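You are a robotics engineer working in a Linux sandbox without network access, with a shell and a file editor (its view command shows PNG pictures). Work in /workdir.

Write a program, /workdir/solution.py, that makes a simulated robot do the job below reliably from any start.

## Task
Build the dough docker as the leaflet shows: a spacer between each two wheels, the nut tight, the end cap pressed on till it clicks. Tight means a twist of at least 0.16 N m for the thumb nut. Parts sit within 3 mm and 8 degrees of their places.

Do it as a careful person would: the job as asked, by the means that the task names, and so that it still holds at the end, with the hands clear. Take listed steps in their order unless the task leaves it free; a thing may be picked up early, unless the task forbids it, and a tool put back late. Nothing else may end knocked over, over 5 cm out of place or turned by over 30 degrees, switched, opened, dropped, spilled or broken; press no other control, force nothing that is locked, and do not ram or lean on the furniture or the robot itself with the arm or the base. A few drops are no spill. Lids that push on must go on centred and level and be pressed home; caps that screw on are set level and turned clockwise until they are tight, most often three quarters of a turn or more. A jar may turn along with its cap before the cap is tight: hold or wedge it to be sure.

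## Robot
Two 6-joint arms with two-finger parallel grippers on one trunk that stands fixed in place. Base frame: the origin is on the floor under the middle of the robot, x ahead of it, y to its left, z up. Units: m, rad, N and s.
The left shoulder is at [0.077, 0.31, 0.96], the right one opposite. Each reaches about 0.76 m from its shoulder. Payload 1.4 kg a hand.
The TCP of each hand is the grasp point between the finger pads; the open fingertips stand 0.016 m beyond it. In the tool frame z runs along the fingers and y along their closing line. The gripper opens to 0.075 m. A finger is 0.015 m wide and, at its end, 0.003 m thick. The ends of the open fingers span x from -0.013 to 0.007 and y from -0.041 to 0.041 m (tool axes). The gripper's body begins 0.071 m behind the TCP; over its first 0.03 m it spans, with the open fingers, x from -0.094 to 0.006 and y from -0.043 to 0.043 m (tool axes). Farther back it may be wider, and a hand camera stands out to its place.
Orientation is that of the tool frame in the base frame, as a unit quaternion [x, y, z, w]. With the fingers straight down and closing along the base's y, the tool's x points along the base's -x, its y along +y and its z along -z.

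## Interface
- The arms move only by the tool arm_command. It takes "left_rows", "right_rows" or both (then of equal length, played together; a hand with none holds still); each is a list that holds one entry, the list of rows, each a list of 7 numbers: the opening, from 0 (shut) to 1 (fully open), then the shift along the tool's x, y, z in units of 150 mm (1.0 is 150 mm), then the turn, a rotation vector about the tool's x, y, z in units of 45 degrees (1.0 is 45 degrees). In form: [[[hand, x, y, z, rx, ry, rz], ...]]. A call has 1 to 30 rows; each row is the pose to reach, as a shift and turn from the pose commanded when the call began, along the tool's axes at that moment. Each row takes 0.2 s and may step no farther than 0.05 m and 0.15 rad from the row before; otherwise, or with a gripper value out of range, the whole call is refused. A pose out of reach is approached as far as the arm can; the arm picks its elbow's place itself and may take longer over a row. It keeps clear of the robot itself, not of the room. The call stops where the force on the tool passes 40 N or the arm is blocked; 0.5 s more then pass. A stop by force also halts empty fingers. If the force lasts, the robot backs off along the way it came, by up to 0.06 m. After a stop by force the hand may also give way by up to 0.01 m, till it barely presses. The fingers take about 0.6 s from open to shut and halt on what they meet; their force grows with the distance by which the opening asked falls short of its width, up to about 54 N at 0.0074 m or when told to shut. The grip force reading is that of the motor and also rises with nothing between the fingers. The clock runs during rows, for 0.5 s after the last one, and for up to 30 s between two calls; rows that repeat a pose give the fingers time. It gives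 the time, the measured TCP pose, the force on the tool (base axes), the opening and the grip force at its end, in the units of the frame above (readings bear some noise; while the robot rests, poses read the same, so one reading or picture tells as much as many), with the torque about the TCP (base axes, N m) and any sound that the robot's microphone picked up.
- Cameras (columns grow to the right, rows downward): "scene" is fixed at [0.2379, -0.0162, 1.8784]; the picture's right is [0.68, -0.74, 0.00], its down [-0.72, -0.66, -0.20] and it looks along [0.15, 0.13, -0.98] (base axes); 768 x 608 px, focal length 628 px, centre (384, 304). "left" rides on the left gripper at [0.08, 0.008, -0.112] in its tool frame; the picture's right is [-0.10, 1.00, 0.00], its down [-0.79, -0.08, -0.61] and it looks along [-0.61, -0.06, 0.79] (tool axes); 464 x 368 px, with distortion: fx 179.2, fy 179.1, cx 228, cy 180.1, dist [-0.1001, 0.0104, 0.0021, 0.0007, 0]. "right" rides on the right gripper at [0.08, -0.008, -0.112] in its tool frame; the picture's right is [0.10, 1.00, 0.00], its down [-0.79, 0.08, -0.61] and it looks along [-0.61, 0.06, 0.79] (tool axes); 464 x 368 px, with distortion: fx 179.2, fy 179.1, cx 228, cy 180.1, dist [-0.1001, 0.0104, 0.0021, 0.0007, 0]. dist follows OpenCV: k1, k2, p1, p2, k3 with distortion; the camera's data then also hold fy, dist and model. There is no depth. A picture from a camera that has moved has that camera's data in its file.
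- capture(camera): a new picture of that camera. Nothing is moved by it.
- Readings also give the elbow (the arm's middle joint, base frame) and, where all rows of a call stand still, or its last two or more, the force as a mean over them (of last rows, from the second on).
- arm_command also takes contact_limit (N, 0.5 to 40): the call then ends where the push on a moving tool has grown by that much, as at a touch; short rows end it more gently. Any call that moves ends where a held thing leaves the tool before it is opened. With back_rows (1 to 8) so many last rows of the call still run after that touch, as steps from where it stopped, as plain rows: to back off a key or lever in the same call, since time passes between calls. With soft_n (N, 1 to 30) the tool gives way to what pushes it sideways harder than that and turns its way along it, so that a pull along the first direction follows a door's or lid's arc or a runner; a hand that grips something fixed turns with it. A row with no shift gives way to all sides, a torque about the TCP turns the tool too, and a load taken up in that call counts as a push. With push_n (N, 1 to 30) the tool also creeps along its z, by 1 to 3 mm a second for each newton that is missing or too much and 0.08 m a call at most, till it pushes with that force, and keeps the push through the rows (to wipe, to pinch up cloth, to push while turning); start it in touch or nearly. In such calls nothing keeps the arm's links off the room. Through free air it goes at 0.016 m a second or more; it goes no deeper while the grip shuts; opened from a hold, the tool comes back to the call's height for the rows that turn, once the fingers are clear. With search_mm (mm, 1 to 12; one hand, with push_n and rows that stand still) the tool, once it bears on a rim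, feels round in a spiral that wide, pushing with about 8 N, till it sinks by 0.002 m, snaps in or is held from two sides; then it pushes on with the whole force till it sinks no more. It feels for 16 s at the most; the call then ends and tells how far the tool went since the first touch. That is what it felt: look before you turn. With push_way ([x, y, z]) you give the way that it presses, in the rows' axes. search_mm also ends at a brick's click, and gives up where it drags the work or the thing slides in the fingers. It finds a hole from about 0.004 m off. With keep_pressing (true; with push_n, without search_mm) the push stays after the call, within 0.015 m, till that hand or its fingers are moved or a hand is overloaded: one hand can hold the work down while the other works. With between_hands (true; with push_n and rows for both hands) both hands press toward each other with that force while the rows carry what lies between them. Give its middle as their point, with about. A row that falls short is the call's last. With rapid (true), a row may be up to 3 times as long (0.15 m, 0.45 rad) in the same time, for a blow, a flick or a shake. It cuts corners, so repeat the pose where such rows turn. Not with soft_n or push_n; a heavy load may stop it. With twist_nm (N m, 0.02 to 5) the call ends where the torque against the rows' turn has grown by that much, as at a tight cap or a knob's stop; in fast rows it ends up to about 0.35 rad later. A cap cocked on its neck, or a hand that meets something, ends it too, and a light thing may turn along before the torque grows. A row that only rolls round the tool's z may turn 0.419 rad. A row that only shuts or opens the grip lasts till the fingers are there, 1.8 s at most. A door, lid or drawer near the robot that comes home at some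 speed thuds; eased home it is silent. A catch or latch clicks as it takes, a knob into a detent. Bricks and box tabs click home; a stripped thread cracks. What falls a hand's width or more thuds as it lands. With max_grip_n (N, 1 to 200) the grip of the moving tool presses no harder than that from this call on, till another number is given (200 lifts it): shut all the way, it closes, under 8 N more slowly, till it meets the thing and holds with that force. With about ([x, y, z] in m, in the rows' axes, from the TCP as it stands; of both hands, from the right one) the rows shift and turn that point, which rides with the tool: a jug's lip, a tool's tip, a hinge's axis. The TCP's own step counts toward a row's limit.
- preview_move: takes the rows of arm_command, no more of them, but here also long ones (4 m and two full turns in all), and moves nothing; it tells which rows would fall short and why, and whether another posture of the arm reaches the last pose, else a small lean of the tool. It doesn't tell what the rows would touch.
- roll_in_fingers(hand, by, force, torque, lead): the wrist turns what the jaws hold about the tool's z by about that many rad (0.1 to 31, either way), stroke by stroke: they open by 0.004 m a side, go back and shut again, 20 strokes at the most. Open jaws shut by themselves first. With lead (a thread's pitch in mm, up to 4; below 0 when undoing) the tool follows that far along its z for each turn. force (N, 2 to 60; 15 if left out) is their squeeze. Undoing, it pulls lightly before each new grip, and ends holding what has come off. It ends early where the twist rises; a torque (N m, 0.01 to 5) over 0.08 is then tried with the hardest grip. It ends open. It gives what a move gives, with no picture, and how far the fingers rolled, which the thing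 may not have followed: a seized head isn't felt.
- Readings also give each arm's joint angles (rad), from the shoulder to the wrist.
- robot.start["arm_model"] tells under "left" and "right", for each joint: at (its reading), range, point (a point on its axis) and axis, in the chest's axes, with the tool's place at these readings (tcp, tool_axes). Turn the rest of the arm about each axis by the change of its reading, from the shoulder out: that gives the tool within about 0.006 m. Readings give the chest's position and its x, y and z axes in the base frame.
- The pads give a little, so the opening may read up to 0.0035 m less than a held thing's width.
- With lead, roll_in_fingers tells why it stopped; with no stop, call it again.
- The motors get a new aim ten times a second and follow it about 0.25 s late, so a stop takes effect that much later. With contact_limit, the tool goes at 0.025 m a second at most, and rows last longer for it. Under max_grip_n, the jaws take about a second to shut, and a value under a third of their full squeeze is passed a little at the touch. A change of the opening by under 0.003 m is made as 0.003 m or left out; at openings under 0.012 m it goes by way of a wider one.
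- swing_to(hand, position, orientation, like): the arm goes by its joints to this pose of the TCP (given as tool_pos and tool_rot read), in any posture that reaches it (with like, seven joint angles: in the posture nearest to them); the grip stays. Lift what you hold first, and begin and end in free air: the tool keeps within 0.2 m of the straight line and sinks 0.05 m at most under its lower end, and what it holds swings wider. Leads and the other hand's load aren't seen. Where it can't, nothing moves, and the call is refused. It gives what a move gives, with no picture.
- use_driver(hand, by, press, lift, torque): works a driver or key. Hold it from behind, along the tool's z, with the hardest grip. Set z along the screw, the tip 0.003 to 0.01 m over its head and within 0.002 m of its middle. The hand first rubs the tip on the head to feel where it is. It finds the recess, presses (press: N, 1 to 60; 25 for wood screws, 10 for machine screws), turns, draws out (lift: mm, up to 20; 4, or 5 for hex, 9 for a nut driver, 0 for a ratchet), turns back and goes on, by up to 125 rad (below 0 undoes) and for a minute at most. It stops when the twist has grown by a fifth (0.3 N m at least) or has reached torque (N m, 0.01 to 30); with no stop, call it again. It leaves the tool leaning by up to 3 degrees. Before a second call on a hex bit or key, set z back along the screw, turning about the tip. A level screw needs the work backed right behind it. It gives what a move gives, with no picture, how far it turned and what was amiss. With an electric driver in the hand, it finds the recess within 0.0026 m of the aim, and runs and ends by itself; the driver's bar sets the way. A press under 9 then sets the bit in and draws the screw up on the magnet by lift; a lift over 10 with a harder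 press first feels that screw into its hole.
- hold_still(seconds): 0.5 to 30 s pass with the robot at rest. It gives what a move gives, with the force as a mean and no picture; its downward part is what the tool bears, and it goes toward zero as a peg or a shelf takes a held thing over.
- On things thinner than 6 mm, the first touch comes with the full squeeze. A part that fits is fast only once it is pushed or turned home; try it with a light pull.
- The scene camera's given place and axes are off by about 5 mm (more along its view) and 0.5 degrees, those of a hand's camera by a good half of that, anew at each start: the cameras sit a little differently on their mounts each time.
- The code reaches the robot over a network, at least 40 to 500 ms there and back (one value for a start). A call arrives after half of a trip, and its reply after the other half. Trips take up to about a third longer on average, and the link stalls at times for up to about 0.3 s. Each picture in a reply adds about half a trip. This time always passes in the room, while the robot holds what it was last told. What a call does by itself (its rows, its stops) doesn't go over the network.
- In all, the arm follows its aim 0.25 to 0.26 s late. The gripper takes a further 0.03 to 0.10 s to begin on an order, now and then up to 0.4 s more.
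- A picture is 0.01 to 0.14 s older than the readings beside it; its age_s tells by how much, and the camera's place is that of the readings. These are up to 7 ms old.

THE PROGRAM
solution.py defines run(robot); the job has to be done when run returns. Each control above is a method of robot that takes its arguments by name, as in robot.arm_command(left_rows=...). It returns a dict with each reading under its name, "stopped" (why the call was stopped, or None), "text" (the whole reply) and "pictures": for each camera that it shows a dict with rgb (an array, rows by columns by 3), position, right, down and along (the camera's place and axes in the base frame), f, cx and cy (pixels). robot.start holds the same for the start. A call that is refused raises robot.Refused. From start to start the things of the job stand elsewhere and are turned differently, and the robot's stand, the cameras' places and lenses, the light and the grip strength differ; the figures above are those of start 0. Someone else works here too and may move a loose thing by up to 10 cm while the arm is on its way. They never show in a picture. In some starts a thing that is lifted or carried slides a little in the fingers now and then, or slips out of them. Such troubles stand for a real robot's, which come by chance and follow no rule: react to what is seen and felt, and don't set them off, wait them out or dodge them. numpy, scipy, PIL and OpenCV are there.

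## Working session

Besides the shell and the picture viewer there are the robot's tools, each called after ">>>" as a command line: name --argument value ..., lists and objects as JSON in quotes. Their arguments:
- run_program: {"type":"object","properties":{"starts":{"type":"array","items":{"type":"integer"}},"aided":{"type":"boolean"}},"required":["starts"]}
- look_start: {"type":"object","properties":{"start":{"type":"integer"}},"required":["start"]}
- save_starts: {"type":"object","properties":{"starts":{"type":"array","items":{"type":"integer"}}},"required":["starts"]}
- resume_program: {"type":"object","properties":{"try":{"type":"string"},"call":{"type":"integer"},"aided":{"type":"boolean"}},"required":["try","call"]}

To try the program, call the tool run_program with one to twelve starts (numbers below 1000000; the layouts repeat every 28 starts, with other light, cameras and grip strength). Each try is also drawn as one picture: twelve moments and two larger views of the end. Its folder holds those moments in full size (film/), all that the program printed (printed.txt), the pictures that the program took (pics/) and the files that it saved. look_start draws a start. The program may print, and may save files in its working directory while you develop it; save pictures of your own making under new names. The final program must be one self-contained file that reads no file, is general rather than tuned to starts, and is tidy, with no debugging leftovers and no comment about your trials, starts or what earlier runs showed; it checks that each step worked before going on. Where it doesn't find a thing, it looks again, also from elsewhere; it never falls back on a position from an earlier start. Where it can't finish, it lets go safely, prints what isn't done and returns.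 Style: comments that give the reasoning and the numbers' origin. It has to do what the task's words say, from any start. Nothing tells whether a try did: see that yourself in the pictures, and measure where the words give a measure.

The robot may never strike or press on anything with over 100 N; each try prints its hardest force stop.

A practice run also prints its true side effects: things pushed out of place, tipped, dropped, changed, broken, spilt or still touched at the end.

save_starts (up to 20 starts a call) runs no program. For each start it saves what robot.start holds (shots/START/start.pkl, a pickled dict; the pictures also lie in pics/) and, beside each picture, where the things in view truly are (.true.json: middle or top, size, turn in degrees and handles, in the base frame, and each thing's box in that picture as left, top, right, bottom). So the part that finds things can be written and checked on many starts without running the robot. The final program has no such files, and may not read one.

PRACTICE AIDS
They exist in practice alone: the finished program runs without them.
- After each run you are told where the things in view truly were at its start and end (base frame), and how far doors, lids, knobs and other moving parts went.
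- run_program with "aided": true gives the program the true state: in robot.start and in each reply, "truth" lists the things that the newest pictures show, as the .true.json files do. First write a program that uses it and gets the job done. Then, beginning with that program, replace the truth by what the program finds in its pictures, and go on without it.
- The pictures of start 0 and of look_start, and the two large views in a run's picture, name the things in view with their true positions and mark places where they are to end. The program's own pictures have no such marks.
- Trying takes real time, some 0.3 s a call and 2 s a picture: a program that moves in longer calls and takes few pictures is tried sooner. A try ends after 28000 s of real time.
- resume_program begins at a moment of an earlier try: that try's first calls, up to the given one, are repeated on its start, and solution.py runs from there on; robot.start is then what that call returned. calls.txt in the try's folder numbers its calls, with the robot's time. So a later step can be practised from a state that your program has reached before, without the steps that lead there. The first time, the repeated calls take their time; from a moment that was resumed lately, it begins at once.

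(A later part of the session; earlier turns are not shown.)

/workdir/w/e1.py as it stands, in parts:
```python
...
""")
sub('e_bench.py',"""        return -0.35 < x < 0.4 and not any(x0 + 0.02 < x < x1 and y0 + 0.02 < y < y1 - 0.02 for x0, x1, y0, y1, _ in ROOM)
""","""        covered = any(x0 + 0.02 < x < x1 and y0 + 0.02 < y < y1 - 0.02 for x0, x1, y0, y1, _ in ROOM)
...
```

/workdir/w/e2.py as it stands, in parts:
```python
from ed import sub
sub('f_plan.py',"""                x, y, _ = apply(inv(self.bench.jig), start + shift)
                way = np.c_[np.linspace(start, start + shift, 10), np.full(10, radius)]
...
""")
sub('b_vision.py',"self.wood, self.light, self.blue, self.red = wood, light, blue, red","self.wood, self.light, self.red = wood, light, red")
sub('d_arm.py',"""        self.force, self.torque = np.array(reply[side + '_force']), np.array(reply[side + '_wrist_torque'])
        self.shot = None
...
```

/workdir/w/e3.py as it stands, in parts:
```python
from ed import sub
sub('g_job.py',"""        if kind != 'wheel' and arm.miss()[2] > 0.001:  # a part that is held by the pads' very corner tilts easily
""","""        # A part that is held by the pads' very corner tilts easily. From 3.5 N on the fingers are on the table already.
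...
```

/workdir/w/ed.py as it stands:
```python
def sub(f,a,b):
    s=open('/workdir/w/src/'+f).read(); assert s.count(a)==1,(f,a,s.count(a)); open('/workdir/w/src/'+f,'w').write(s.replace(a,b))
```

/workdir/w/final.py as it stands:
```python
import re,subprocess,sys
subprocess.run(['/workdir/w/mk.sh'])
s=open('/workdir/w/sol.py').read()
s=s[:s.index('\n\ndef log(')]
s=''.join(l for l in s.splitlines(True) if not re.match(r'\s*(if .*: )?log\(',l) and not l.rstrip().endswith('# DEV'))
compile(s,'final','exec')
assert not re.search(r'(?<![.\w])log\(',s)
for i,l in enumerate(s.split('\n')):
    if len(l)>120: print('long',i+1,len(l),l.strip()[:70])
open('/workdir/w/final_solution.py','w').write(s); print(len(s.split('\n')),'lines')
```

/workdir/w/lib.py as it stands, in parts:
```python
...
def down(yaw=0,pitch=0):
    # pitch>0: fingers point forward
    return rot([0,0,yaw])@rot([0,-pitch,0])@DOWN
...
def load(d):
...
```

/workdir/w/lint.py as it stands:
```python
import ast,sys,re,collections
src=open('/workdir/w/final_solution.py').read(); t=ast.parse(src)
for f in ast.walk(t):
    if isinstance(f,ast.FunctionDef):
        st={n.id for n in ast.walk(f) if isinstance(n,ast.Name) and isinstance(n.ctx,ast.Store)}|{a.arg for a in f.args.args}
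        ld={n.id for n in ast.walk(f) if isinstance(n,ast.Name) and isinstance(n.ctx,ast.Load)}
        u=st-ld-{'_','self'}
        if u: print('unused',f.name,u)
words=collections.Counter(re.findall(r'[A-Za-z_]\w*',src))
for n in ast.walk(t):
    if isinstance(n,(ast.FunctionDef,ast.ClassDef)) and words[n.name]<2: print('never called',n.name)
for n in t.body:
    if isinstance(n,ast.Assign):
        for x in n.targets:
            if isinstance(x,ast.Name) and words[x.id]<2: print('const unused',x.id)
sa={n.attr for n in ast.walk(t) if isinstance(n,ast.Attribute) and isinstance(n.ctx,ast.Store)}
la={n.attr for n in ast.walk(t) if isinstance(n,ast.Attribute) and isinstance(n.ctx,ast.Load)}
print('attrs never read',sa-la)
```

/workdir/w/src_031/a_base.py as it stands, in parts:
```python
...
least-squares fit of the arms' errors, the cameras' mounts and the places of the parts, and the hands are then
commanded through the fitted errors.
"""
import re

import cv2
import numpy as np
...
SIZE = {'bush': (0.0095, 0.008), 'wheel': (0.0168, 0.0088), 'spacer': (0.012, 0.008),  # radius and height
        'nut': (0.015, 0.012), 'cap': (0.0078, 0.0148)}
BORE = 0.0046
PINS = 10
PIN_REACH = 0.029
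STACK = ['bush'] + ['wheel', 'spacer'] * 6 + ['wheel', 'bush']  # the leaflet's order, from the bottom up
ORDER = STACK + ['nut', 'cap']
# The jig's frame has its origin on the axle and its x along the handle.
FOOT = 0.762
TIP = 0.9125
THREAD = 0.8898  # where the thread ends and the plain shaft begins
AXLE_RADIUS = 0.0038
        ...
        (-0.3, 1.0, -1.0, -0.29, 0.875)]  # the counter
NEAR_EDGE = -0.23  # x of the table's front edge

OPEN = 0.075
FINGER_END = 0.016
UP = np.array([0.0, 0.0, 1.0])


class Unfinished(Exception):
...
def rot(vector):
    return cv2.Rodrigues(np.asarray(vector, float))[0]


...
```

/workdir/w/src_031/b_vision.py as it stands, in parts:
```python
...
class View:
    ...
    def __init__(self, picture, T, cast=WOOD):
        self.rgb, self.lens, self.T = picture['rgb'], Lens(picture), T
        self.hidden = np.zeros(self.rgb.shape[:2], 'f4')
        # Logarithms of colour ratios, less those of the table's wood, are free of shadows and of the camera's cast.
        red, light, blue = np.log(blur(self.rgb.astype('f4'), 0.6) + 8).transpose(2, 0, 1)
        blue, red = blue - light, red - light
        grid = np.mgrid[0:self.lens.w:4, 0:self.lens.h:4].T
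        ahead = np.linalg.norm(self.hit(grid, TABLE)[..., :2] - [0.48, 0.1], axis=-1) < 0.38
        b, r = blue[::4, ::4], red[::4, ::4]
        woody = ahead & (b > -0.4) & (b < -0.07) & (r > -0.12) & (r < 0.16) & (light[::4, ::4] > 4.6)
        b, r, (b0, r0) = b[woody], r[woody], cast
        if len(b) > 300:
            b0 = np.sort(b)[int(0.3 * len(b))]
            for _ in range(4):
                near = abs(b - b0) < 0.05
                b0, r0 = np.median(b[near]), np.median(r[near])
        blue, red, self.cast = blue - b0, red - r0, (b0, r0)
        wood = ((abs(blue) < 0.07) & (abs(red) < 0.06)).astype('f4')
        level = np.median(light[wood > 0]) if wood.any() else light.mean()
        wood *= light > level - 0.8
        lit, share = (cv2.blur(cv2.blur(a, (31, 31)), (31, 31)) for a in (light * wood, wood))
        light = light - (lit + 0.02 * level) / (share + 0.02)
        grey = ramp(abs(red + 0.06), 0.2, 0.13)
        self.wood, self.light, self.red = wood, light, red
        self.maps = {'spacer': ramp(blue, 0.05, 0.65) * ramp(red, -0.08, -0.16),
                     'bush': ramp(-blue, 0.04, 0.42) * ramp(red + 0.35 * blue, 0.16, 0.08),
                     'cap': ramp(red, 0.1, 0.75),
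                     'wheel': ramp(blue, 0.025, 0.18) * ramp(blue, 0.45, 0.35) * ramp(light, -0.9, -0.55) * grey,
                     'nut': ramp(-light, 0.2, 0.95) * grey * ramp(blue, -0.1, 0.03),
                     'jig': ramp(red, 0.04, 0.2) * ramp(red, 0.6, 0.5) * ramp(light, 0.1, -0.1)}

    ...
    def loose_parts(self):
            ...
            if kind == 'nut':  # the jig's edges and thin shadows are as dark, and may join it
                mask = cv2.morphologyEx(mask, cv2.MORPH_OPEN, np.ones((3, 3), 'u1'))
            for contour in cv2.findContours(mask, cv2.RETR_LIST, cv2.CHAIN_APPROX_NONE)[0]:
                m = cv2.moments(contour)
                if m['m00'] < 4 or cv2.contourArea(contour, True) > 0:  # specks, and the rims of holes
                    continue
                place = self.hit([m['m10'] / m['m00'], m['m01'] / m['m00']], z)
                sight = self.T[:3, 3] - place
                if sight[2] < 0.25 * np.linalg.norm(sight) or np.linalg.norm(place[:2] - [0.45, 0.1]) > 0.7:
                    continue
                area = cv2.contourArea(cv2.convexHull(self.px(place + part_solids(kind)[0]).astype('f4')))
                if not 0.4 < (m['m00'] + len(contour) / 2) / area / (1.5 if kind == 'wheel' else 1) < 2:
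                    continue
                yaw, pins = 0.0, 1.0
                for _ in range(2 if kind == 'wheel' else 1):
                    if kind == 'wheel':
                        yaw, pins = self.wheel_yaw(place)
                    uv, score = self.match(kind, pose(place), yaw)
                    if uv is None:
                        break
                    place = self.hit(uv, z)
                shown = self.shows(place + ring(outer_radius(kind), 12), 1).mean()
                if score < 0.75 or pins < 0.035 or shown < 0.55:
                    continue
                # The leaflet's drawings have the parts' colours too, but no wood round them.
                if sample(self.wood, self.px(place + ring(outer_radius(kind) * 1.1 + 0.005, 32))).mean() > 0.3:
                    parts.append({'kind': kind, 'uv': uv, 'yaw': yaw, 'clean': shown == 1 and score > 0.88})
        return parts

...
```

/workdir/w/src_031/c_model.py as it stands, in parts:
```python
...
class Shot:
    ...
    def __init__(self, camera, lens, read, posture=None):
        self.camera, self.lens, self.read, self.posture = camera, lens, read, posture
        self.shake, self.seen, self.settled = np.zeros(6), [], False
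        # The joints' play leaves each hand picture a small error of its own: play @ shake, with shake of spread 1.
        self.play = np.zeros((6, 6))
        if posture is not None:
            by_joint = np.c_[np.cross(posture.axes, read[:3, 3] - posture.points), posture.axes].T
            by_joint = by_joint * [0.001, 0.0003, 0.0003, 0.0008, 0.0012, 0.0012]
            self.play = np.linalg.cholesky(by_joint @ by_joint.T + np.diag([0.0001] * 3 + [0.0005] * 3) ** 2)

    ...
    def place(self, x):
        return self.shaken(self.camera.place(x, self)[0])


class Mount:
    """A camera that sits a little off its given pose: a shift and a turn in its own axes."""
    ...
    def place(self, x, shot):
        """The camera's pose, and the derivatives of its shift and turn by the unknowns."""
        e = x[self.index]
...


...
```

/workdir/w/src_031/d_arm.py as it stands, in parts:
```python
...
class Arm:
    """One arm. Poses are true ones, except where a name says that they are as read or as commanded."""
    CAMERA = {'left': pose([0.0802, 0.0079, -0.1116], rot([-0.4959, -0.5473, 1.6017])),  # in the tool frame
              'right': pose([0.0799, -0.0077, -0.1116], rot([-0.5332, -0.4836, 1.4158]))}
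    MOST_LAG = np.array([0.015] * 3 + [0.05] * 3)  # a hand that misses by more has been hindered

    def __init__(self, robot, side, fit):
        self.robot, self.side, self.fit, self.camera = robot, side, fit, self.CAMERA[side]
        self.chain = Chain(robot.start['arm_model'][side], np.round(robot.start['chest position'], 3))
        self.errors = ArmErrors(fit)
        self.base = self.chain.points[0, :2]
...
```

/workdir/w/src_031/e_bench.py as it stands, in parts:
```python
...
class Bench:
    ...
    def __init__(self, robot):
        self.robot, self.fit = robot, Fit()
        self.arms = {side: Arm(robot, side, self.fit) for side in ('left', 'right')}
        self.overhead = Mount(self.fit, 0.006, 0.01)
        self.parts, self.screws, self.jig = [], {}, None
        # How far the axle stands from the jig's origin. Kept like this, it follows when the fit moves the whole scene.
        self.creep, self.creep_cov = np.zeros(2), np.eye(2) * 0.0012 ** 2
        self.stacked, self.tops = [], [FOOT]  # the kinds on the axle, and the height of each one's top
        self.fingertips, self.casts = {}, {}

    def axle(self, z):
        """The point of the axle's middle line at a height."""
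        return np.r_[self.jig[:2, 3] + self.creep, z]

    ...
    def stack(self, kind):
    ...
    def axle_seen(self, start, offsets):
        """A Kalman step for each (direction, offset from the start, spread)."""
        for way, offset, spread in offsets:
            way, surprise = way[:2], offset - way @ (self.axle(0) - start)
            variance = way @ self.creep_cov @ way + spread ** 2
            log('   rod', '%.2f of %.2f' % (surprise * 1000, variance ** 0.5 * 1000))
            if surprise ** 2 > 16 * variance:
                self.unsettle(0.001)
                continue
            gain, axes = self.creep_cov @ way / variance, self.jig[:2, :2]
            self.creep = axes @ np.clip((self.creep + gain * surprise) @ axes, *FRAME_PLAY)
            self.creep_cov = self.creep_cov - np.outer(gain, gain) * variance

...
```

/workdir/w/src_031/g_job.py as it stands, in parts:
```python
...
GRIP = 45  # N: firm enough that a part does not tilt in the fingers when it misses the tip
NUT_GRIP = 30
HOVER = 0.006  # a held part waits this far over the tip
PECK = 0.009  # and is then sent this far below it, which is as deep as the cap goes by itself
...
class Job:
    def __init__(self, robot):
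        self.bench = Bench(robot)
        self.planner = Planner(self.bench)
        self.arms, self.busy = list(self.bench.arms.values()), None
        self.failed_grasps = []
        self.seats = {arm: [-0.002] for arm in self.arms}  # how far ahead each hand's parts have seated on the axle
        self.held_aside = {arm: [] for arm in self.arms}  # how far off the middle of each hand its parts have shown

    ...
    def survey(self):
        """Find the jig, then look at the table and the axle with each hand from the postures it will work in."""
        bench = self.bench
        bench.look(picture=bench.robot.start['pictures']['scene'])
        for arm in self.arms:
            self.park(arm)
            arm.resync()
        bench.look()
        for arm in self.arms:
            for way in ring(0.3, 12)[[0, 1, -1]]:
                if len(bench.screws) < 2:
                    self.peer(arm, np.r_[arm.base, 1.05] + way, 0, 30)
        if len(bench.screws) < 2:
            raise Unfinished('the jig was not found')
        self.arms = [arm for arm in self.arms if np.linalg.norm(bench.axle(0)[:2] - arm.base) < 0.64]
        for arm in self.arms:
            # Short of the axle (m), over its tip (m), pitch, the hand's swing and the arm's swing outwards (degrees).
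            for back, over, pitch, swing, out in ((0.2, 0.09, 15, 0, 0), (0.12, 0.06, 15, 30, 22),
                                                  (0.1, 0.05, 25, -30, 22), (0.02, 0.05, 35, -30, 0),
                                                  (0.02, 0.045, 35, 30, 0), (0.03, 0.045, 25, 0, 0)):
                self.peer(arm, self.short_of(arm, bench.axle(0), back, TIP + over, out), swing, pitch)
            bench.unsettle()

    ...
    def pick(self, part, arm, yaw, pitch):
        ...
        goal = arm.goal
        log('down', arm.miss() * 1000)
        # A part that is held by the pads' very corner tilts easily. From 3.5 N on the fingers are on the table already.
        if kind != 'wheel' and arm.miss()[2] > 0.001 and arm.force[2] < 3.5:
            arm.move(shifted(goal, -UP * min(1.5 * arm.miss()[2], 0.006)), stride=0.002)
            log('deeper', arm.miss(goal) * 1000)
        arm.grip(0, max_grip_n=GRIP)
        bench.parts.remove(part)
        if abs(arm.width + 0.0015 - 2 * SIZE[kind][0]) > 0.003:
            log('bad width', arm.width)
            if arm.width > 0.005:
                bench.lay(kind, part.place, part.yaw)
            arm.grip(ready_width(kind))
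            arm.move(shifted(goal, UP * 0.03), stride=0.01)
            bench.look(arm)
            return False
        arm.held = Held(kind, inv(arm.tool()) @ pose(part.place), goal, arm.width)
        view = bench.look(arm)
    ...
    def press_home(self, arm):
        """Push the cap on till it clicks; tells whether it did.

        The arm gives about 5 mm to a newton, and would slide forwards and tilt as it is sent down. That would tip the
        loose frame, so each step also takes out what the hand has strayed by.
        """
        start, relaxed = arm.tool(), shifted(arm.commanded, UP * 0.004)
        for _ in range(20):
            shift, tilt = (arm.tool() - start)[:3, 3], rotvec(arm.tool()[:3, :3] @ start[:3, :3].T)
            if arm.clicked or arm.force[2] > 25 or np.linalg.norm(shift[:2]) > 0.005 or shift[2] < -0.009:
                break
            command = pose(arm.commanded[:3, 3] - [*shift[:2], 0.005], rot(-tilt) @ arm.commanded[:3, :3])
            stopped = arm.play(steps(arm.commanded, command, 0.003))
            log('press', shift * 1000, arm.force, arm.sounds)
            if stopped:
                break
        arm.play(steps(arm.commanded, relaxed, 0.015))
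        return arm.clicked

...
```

View /workdir/w/v.jpg

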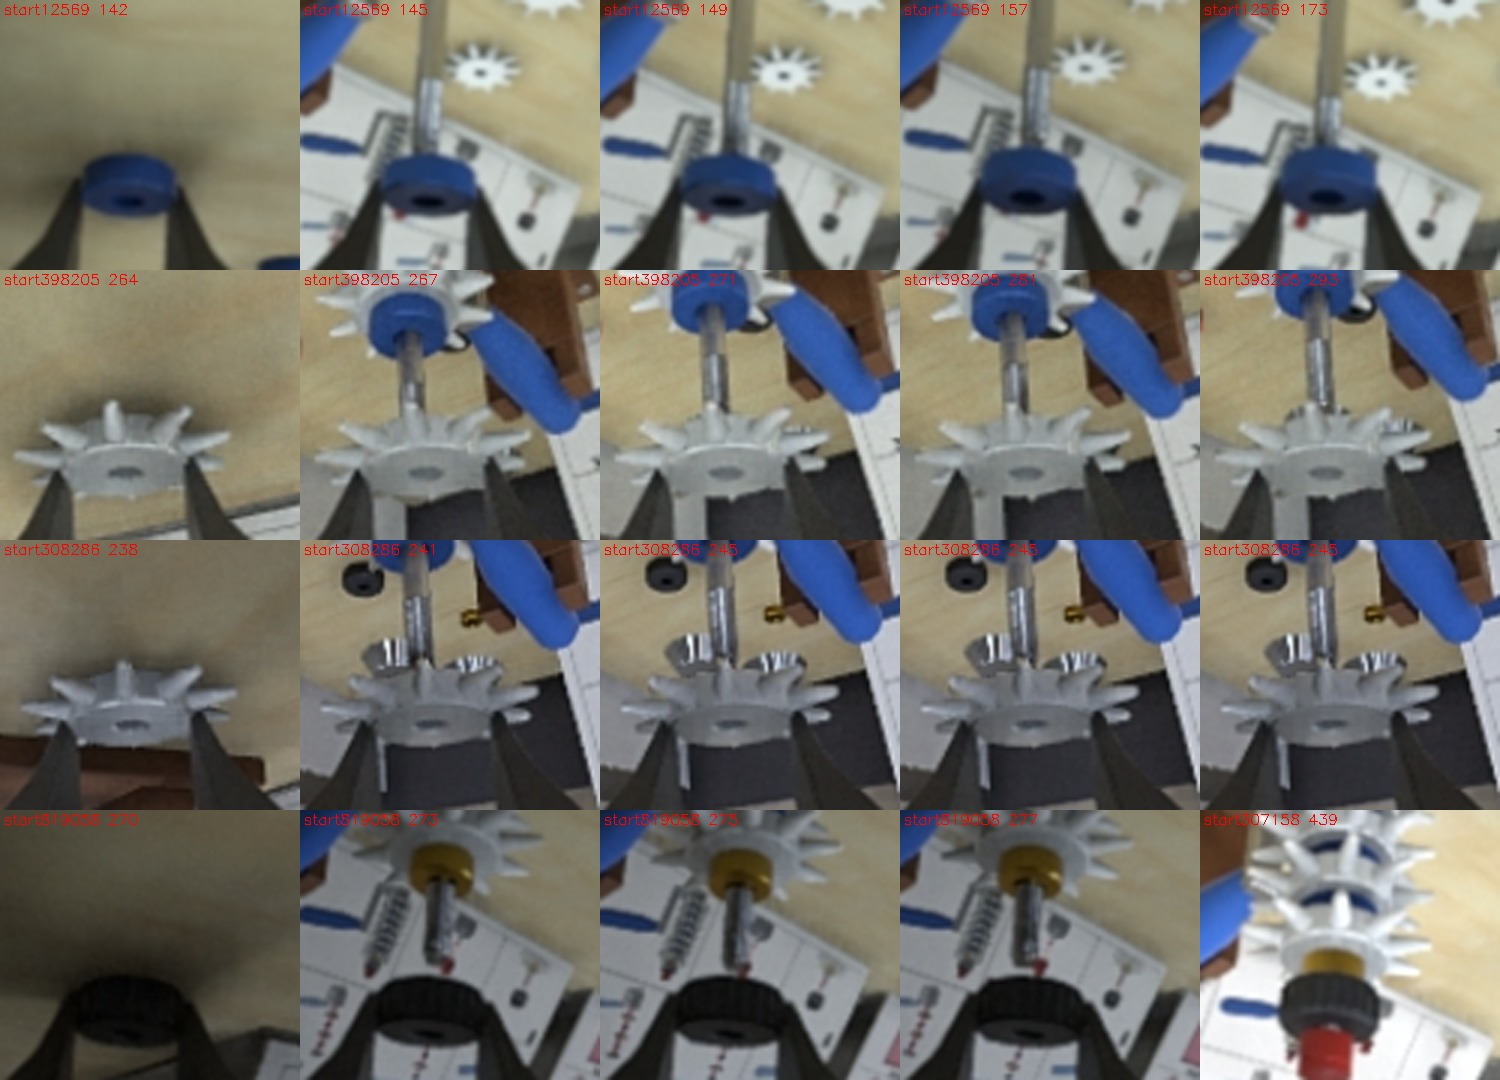

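```bash
cd /workdir/w; python3 cond.py 031_start398205 | sed -n '16,17p' | cut -c1-700; python3 cond.py 031_start308286 | sed -n '16p;19p' | cut -c1-500; awk '/^CK s6 /{f=1} /^CK s7 /{f=0} f' ../runs/031_start12569/log.txt | grep -v "rod\|top" | cut -c1-120 | sed -n '1,24p;36,52p'; cat > t57.py <<'E'
from dev import *
L=load('/workdir/runs/'+sys.argv[1])
for i,(n,kw,r) in enumerate(L):
    if r.get('stopped') and 'torque grew' not in r['stopped']:
        s='left' if 'left_rows' in kw else 'right'
        for k in range(i-3,i+3):
            q=L[k][2]
            if 't' in q: print('  ',k,q['t'],q[s+'_tool_pos'],q[s+'_force'],q[s+'_grip_width'],q[s+'_joint angles'])
E
python3 t57.py 031_start295656; awk '/^CK s5 /{f=1} /^CK s6 /{f=0} f' ../runs/031_start295656/log.txt | grep -v "rod\|top" | cut -c1-120 | head -14
```

```text
wheel l p35 t442 g(2 2 2) px(-1 3 0.97)...[-4.05,0.6|7].[-4.35,0.3|6]...[-3.15,0|7]..[-5.25,0|7].[-3.75,-0.3|7]..[-4.65,1.8|7]..[-4.95,-0.9|7].[-1.35,1.8|7]...[-6.45,1.8|7]..[-0.45,0.6|3] s3 l2 v1.00/0.02 #329
bush r p50 t396 <! direct match 0.92> g(1 1 0).[-2.19,0.6|8].[-1.89,0.3|3] s0 l0 v0.84 #350
wheel l p40 t384 g(0 -0 1).[-1.35,0.6|8].[-1.05,0.3|1] s-1 l-0 v1.00/0.03 #251 <! no plan bush [array([0.72, 0.01, 0.74])]> <drag bush [0.72 0.01 0.74] right [ 37.5  119.73  51.04] [-0.03 -0.02  0.  ]> <drag down [-0.27  0.68 -0.78] [1.1 0.2 1.4]> <drag end [2.96 3.87 0.29] [ 4.1  2.  -1.3]>
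cap r p35 t519 g(-1 -1 0)...[-4.78,0.6|8].[-4.48,0.3|8]..[-5.38,0.3|8].[-2.98,0.9|2] p p p p p p p p p p pSNAP8.8 v0.94 #415 <BUILT 17>
CK s6 call 135
--- spacer right [ 0.44 -0.22  0.74] [-0.3 35.  36. ] t 208.9
over [ 0.33 -1.68 -3.33]
down [0.83 1.49 1.23]
deeper [1.03 1.59 1.27]
grasp off [2.24 0.96 1.44] width 23.1
held px [ 0.62 -0.45] score 0.93
held [ 4.64  0.43 13.06]
hover [ 0.67  0.23 -0.77] off [ 0.54  1.33 -0.77] axle [476.09   0.64]
hover [-0.06  0.7   0.54] off [-0.14  0.85  0.54] axle [476.23   0.57]
hover [ 0.17 -1.12 -0.9 ] off [ 0.22 -1.19 -0.9 ] axle [476.15   0.6 ]
peck [-2.9  0.6] [4.01 1.78 8.78]
hover [-0.03  1.01 -0.86] off [-0.18  1.09 -0.86] axle [476.33   0.63]
hover [-0.77  1.2  -2.28] off [-0.77  1.17 -2.28] axle [476.31   0.65]
hover [ 1.19 -0.56  2.65] off [ 1.08 -0.75  2.65] axle [476.29   0.87]
peck [-2.9  0.9] [3.77 1.93 8.44]
hover [-0.65 -0.88 -0.97] off [-0.73 -0.59 -0.97] axle [476.53   0.68]
peck [-3.5  1.2] [2.12 0.37 8.59]
hover [-0.26  0.29  2.93] off [-0.29  0.3   2.93] axle [476.56   0.69]
peck [-2.   1.5] [5.21 2.51 8.63]
hover [ 0.12 -0.85 -0.36] off [-0.04 -0.53 -0.36] axle [476.87   0.52]
peck [-0.5  0.6] [4.43 3.39 8.5 ]
hover [ 0.19  0.85 -4.17] off [-0.16  1.11 -4.17] axle [477.32   0.52]
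hover [-0.58 -1.03 -0.6 ] off [-0.8  -1.06 -0.6 ] axle [477.47   0.68]
--- spacer right [ 0.51 -0.15  0.74] [18.28 35.   35.74] t 326.8
over [ 1.51 -3.41  3.87]
over [-1.85  0.68 -2.13]
down [0.4  2.02 1.03]
deeper [0.41 2.03 0.93]
grasp off [1.49 2.22 1.01] width 23.8
held px [ 0.65 -0.63] score 0.88
held [ 4.13  0.43 13.04]
hover [0.18 0.23 0.01] off [0.08 0.46 0.01] axle [478.35   0.9 ]
peck [-2.9  0.6] [ 1.5  -0.57 -0.6 ]
step [3.   1.6  6.79]
   137 236.1 [0.4635, 0.2576, 0.7758] [-2.7, 0.3, 2.1] 0.0663 [0.113, 0.492, 0.0, 2.197, -0.148, 1.613, 0.082]
   139 238.0 [0.4624, 0.2588, 0.7593] [0.8, -0.1, 1.7] 0.0663 [0.112, 0.541, 0.0, 2.211, -0.213, 1.614, 0.084]
   140 239.6 [0.4642, 0.2584, 0.7612] [-0.9, 0.5, -0.5] 0.0312 [0.113, 0.538, 0.0, 2.213, -0.223, 1.62, 0.086]
   142 241.2 [0.4585, 0.2602, 0.7763] [0.0, -1.1, -1.2] 0.031 [0.108, 0.48, 0.0, 2.204, -0.131, 1.616, 0.087]
CK s5 call 136
--- wheel left [0.47 0.26 0.74] [ -2.33  35.   -28.4 ] t 232.2
over [ 0.67 -1.39  0.21]
down [ 0.08 -0.43  1.63]
grasp off [1.66 0.1  2.57] width 31.2
held px [1.38 2.58] score 0.97
held [ 5.54  0.39 17.13]
hover [1.52 0.06 2.84] off [1.34 0.12 2.84] axle [521.54  50.46]
peck [-2.47  0.6 ] [ 2.45 -0.11  0.94]
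step [ 1.7  -0.6   0.35]
low [ 0.85 -1.01  2.13]
   face 1.00 0.00
```

```bash
cd /workdir/w; cat > e4.py <<'E'
from ed import sub
a,b,c,d,e,f,g=('a_base.py','b_vision.py','c_model.py','d_arm.py','e_bench.py','f_plan.py','g_job.py')
sub(a,'''commanded through the fitted errors.
"""''','''commanded through the fitted errors.

Each part is found, picked up by sight, set on the axle's tip until it is felt to sink on, lowered and then looked for
on the stack. The nut is turned till the twist stops the hand twice running, and the cap is pressed till it clicks.
"""''')
sub(a,"""NEAR_EDGE = -0.23  # x of the table's front edge

OPEN = 0.075
FINGER_END = 0.016
""","""NEAR_EDGE = -0.23  # x of the table's front edge

# From the robot's description.
OPEN = 0.075
FINGER_END = 0.016  # how far the fingertips stand beyond the TCP
IN_FRONT = (0.48, 0.1)  # a point well within both arms' reach, round which the table is looked for
""")
sub(a,"""PINS = 10
PIN_REACH = 0.029
""","""PINS = 10  # on a wheel
PIN_REACH = 0.029  # from the wheel's middle
""")
sub(a,"""BORE = 0.0046
""","""BORE = 0.0046  # radius
""")
sub(a,"""FOOT = 0.762
TIP = 0.9125
""","""FOOT, TIP = 0.762, 0.9125  # the heights of the axle's ends
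""")
sub(b,"- [0.48, 0.1], axis=-1) < 0.38","- IN_FRONT, axis=-1) < 0.38")
sub(b,"np.linalg.norm(place[:2] - [0.45, 0.1]) > 0.7","np.linalg.norm(place[:2] - IN_FRONT) > 0.7")
sub(b,"""        self.wood, self.light, self.red = wood, light, red
""","""        self.wood, self.light, self.red = wood, light, red
        # Each ramp runs from the value of the wood, or of the nearest other colour, to that of the part's material.
""")
sub(b,"""                if score < 0.75 or pins < 0.035 or shown < 0.55:
""","""                # A part in full view correlates with its silhouette by about 0.9; some loss is allowed for shadows.
                if score < 0.75 or pins < 0.035 or shown < 0.55:
""")
sub(c,"""            by_joint = by_joint * [0.001, 0.0003, 0.0003, 0.0008, 0.0012, 0.0012]
""","""            by_joint = by_joint * [0.001, 0.0003, 0.0003, 0.0008, 0.0012, 0.0012]  # rad; weight takes up the play in two
""".replace("  # rad; weight takes up the play in two","  # rad; least where weight bears"))
sub(d,"""    CAMERA = {'left'""","""    # The given places of the cameras, in the tool frame.
    CAMERA = {'left'""")
sub(d,"rot([-0.4959, -0.5473, 1.6017])),  # in the tool frame","rot([-0.4959, -0.5473, 1.6017])),")
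sub(e,"self.overhead = Mount(self.fit, 0.006, 0.01)","self.overhead = Mount(self.fit, 0.006, 0.01)  # given as off by about 5 mm and 0.5 degrees")
sub(e,"""            if surprise ** 2 > 16 * variance:
""","""            if surprise ** 2 > 16 * variance:  # four spreads off: believed only if the next pictures say so too
""")
sub(g,"""NUT_GRIP = 30
""","""NUT_GRIP = 30  # N: enough for the twist below
""")
sub(g,"""        self.seats = {arm: [-0.002] for arm in self.arms}  # how far ahead each hand's parts have seated on the axle
""","""        # How far ahead each hand's parts have seated on the axle. The first guess is short, as a hand slides forwards.
        self.seats = {arm: [-0.002] for arm in self.arms}
""")
sub(g,"""        if abs(arm.width + 0.0015 - 2 * SIZE[kind][0]) > 0.003:
""","""        if abs(arm.width + 0.0015 - 2 * SIZE[kind][0]) > 0.003:  # the pads give by about 1.5 mm
""")
sub(g,"The arm gives about 5 mm to a newton,","The arm gives some millimetres to a newton,")
sub(g,"""            if arm.clicked or arm.force[2] > 25 or""","""            # Beyond 25 N, 5 mm aside or 9 mm down without a click, the cap is jammed or not on the axle.
            if arm.clicked or arm.force[2] > 25 or""")
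sub(g,"""        self.arms = [arm for arm in self.arms if np.linalg.norm(bench.axle(0)[:2] - arm.base) < 0.64]
""","""        # From farther than 0.64 m a hand can't come down the axle with a level part.
        self.arms = [arm for arm in self.arms if np.linalg.norm(bench.axle(0)[:2] - arm.base) < 0.64]
""")
E
python3 e4.py; python3 final.py; python3 lint.py; grep -n -i "trial\|start\b\|starts\|run \|earlier\|debug\|DEV\|open(\|print(" final_solution.py | cut -c1-170; cp final_solution.py ../solution.py; cp -r src src_032; md5sum ../solution.py; cd /tmp && python3 -c "
import runpy; m=runpy.run_path('/workdir/solution.py'); print(m['run'])"
```

```text
long 1666 124 The arm gives some millimetres to a newton, and would slide forwards a
1791 lines
attrs never read set()
433:    """An arm's six joints as robot.start describes them."""
541:        At first the camera's pose is too unsure to pair by distance. So each possible pair is tried as a start, and
548:        start = 2 * J @ self.cov @ J.T + 2 * S @ S.T + np.eye(len(J))
561:        first = gains(uv, start, alike)
565:            mean, cov, free, gain, (p, m), total, pairs = uv, start, alike.copy(), first, seed, 0, {}
670:        self.chain = Chain(robot.start['arm_model'][side], np.round(robot.start['chest position'], 3))
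675:        self.note(robot.start)
989:    def axle_seen(self, start, offsets):
990:        """A Kalman step for each (direction, offset from the start, spread)."""
992:            way, surprise = way[:2], offset - way @ (self.axle(0) - start)
1253:        fit, start, radius = self.bench.fit, part.place, outer_radius(part.kind)
1258:        least = min(0.003, self.room(np.c_[[start], radius], skip=part) - 0.0005)
1261:                way = np.c_[np.linspace(start, start + shift, 10), np.full(10, radius)]
1262:                if apply(inv(self.bench.jig), start + shift)[0] < NEAR_EDGE + 0.06 or self.room(way, skip=part) < least:
1264:                fit.x[part.mark] = start + shift
1266:                fit.x[part.mark] = start
1268:                    if all(self.ease(arm, part, start + share * shift, R) > 0.1 for share in (0.5, 1)):
1385:        bench.look(picture=bench.robot.start['pictures']['scene'])
1669:        start, relaxed = arm.tool(), shifted(arm.commanded, UP * 0.004)
1671:            shift, tilt = (arm.tool() - start)[:3, 3], rotvec(arm.tool()[:3, :3] @ start[:3, :3].T)
1732:            arm.on_axle, start = True, arm.miss()
1733:            if np.abs(start).max() > 0.0025:
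1784:        print('The dough docker is built.')
1786:        print(f'Not finished: {trouble}. Not yet on the axle:', ', '.join(ORDER[len(job.bench.stacked):]) or 'nothing')
1790:        print(f'The hands are not clear of the work: {trouble}')
b03f26df68f69d6eff048f5c2795ffbd  ../solution.py
<function run at 0x7f6a1df3f2e0>
```

```bash
cd /workdir/w; python3 - <<'E'
from ed import sub
sub('g_job.py','''        The arm gives some millimetres to a newton, and would slide forwards and tilt as it is sent down. That would tip the
        loose frame, so each step also takes out what the hand has strayed by.
''','''        The arm gives some millimetres to a newton, and would slide forwards and tilt as it is sent down. That would tip
        the loose frame, so each step also takes out what the hand has strayed by.
''')
E
python3 final.py; python3 lint.py; grep -n "sounds\|\.torque" final_solution.py; cp final_solution.py ../solution.py; rm -r src_032; cp -r src src_032; md5sum ../solution.py; sed -n '1440,1500p' ../solution.py
```

```text
1791 lines
attrs never read set()
1841c11a7cd9d25ae2586b0fb486b21a  ../solution.py

    def see_held(self, arm, view):
        """Correct the place of a part that has just been gripped, by its picture."""
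        held, tool = arm.held, arm.tool()
        self.bench.mask(view, arm, jig=False, held=False)
        T = tool @ held.pose
        uv, score = view.match(held.kind, T)
        if score > 0.78:
            expected, slope = view.lens.slopes(view.T, T[None, :3, 3])
            unsure = rot(UP * heading_of(tool)) * [0.001 if held.kind == 'wheel' else 0.0004, 0.001, 0.0003]
            A = slope[0] @ unsure
            shift = unsure @ A.T @ np.linalg.solve(A @ A.T + 0.3 ** 2 * np.eye(2), uv - expected[0])
            held.pose = inv(tool) @ shifted(T, shift)
        if score > 0.9:
            self.held_aside[arm].append(held.pose[1, 3])
        # The fingers centre every part alike, so all pictures so far tell more than the last one.
        held.pose[1, 3] = np.median(self.held_aside[arm] or 0)

    def pick(self, part, arm, yaw, pitch):
        """Take a part from the table; tells whether it is in the hand."""
        bench, kind = self.bench, part.kind

        def pose_for(target):
            return grasp_pose(kind, target.place, self.planner.snap(target, yaw), pitch)

        arm.opening = ready_width(kind)
        part = self.approach(arm, part, pose_for)
        # The picture from close by may show that something else has come to lie in the fingers' way.
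        if part is None or self.planner.hand_room(pose_for(part), arm.opening, skip=part) < -0.002:
            return False
        if arm.move(pose_for(part), stride=0.004):
            return False
        goal = arm.goal
        # A part that is held by the pads' very corner tilts easily. From 3.5 N on the fingers are on the table already.
        if kind != 'wheel' and arm.miss()[2] > 0.001 and arm.force[2] < 3.5:
            arm.move(shifted(goal, -UP * min(1.5 * arm.miss()[2], 0.006)), stride=0.002)
        arm.grip(0, max_grip_n=GRIP)
        bench.parts.remove(part)
        if abs(arm.width + 0.0015 - 2 * SIZE[kind][0]) > 0.003:  # the pads give by about 1.5 mm
            if arm.width > 0.005:
                bench.lay(kind, part.place, part.yaw)
            arm.grip(ready_width(kind))
            arm.move(shifted(goal, UP * 0.03), stride=0.01)
            bench.look(arm)
            return False
        arm.held = Held(kind, inv(arm.tool()) @ pose(part.place), goal, arm.width)
        view = bench.look(arm)
        # Flat pads only push a part sideways, but a wheel's pins also draw it towards its seat on the fingers.
        tool, place = arm.tool(), part.place
        if kind == 'wheel':
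            place[:2] += 0.5 * (tool - goal)[:2, 3]
        arm.held.pose = inv(tool) @ pose(place, rot(UP * (heading_of(tool) + np.pi / 2 - np.pi / PINS)))
        arm.held.pose[1, 3] = 0
        self.see_held(arm, view)
        arm.move(shifted(goal, UP * 0.025), stride=0.008)
        return True

    def drag(self, part, arm, R, shift):
        """Draw a part over the table, with a corner of the shut fingertips pressed lightly into its bore."""
        arm.opening = 0
        part = self.approach(arm, part, lambda target: poke_pose(target.kind, target.place, R))
```

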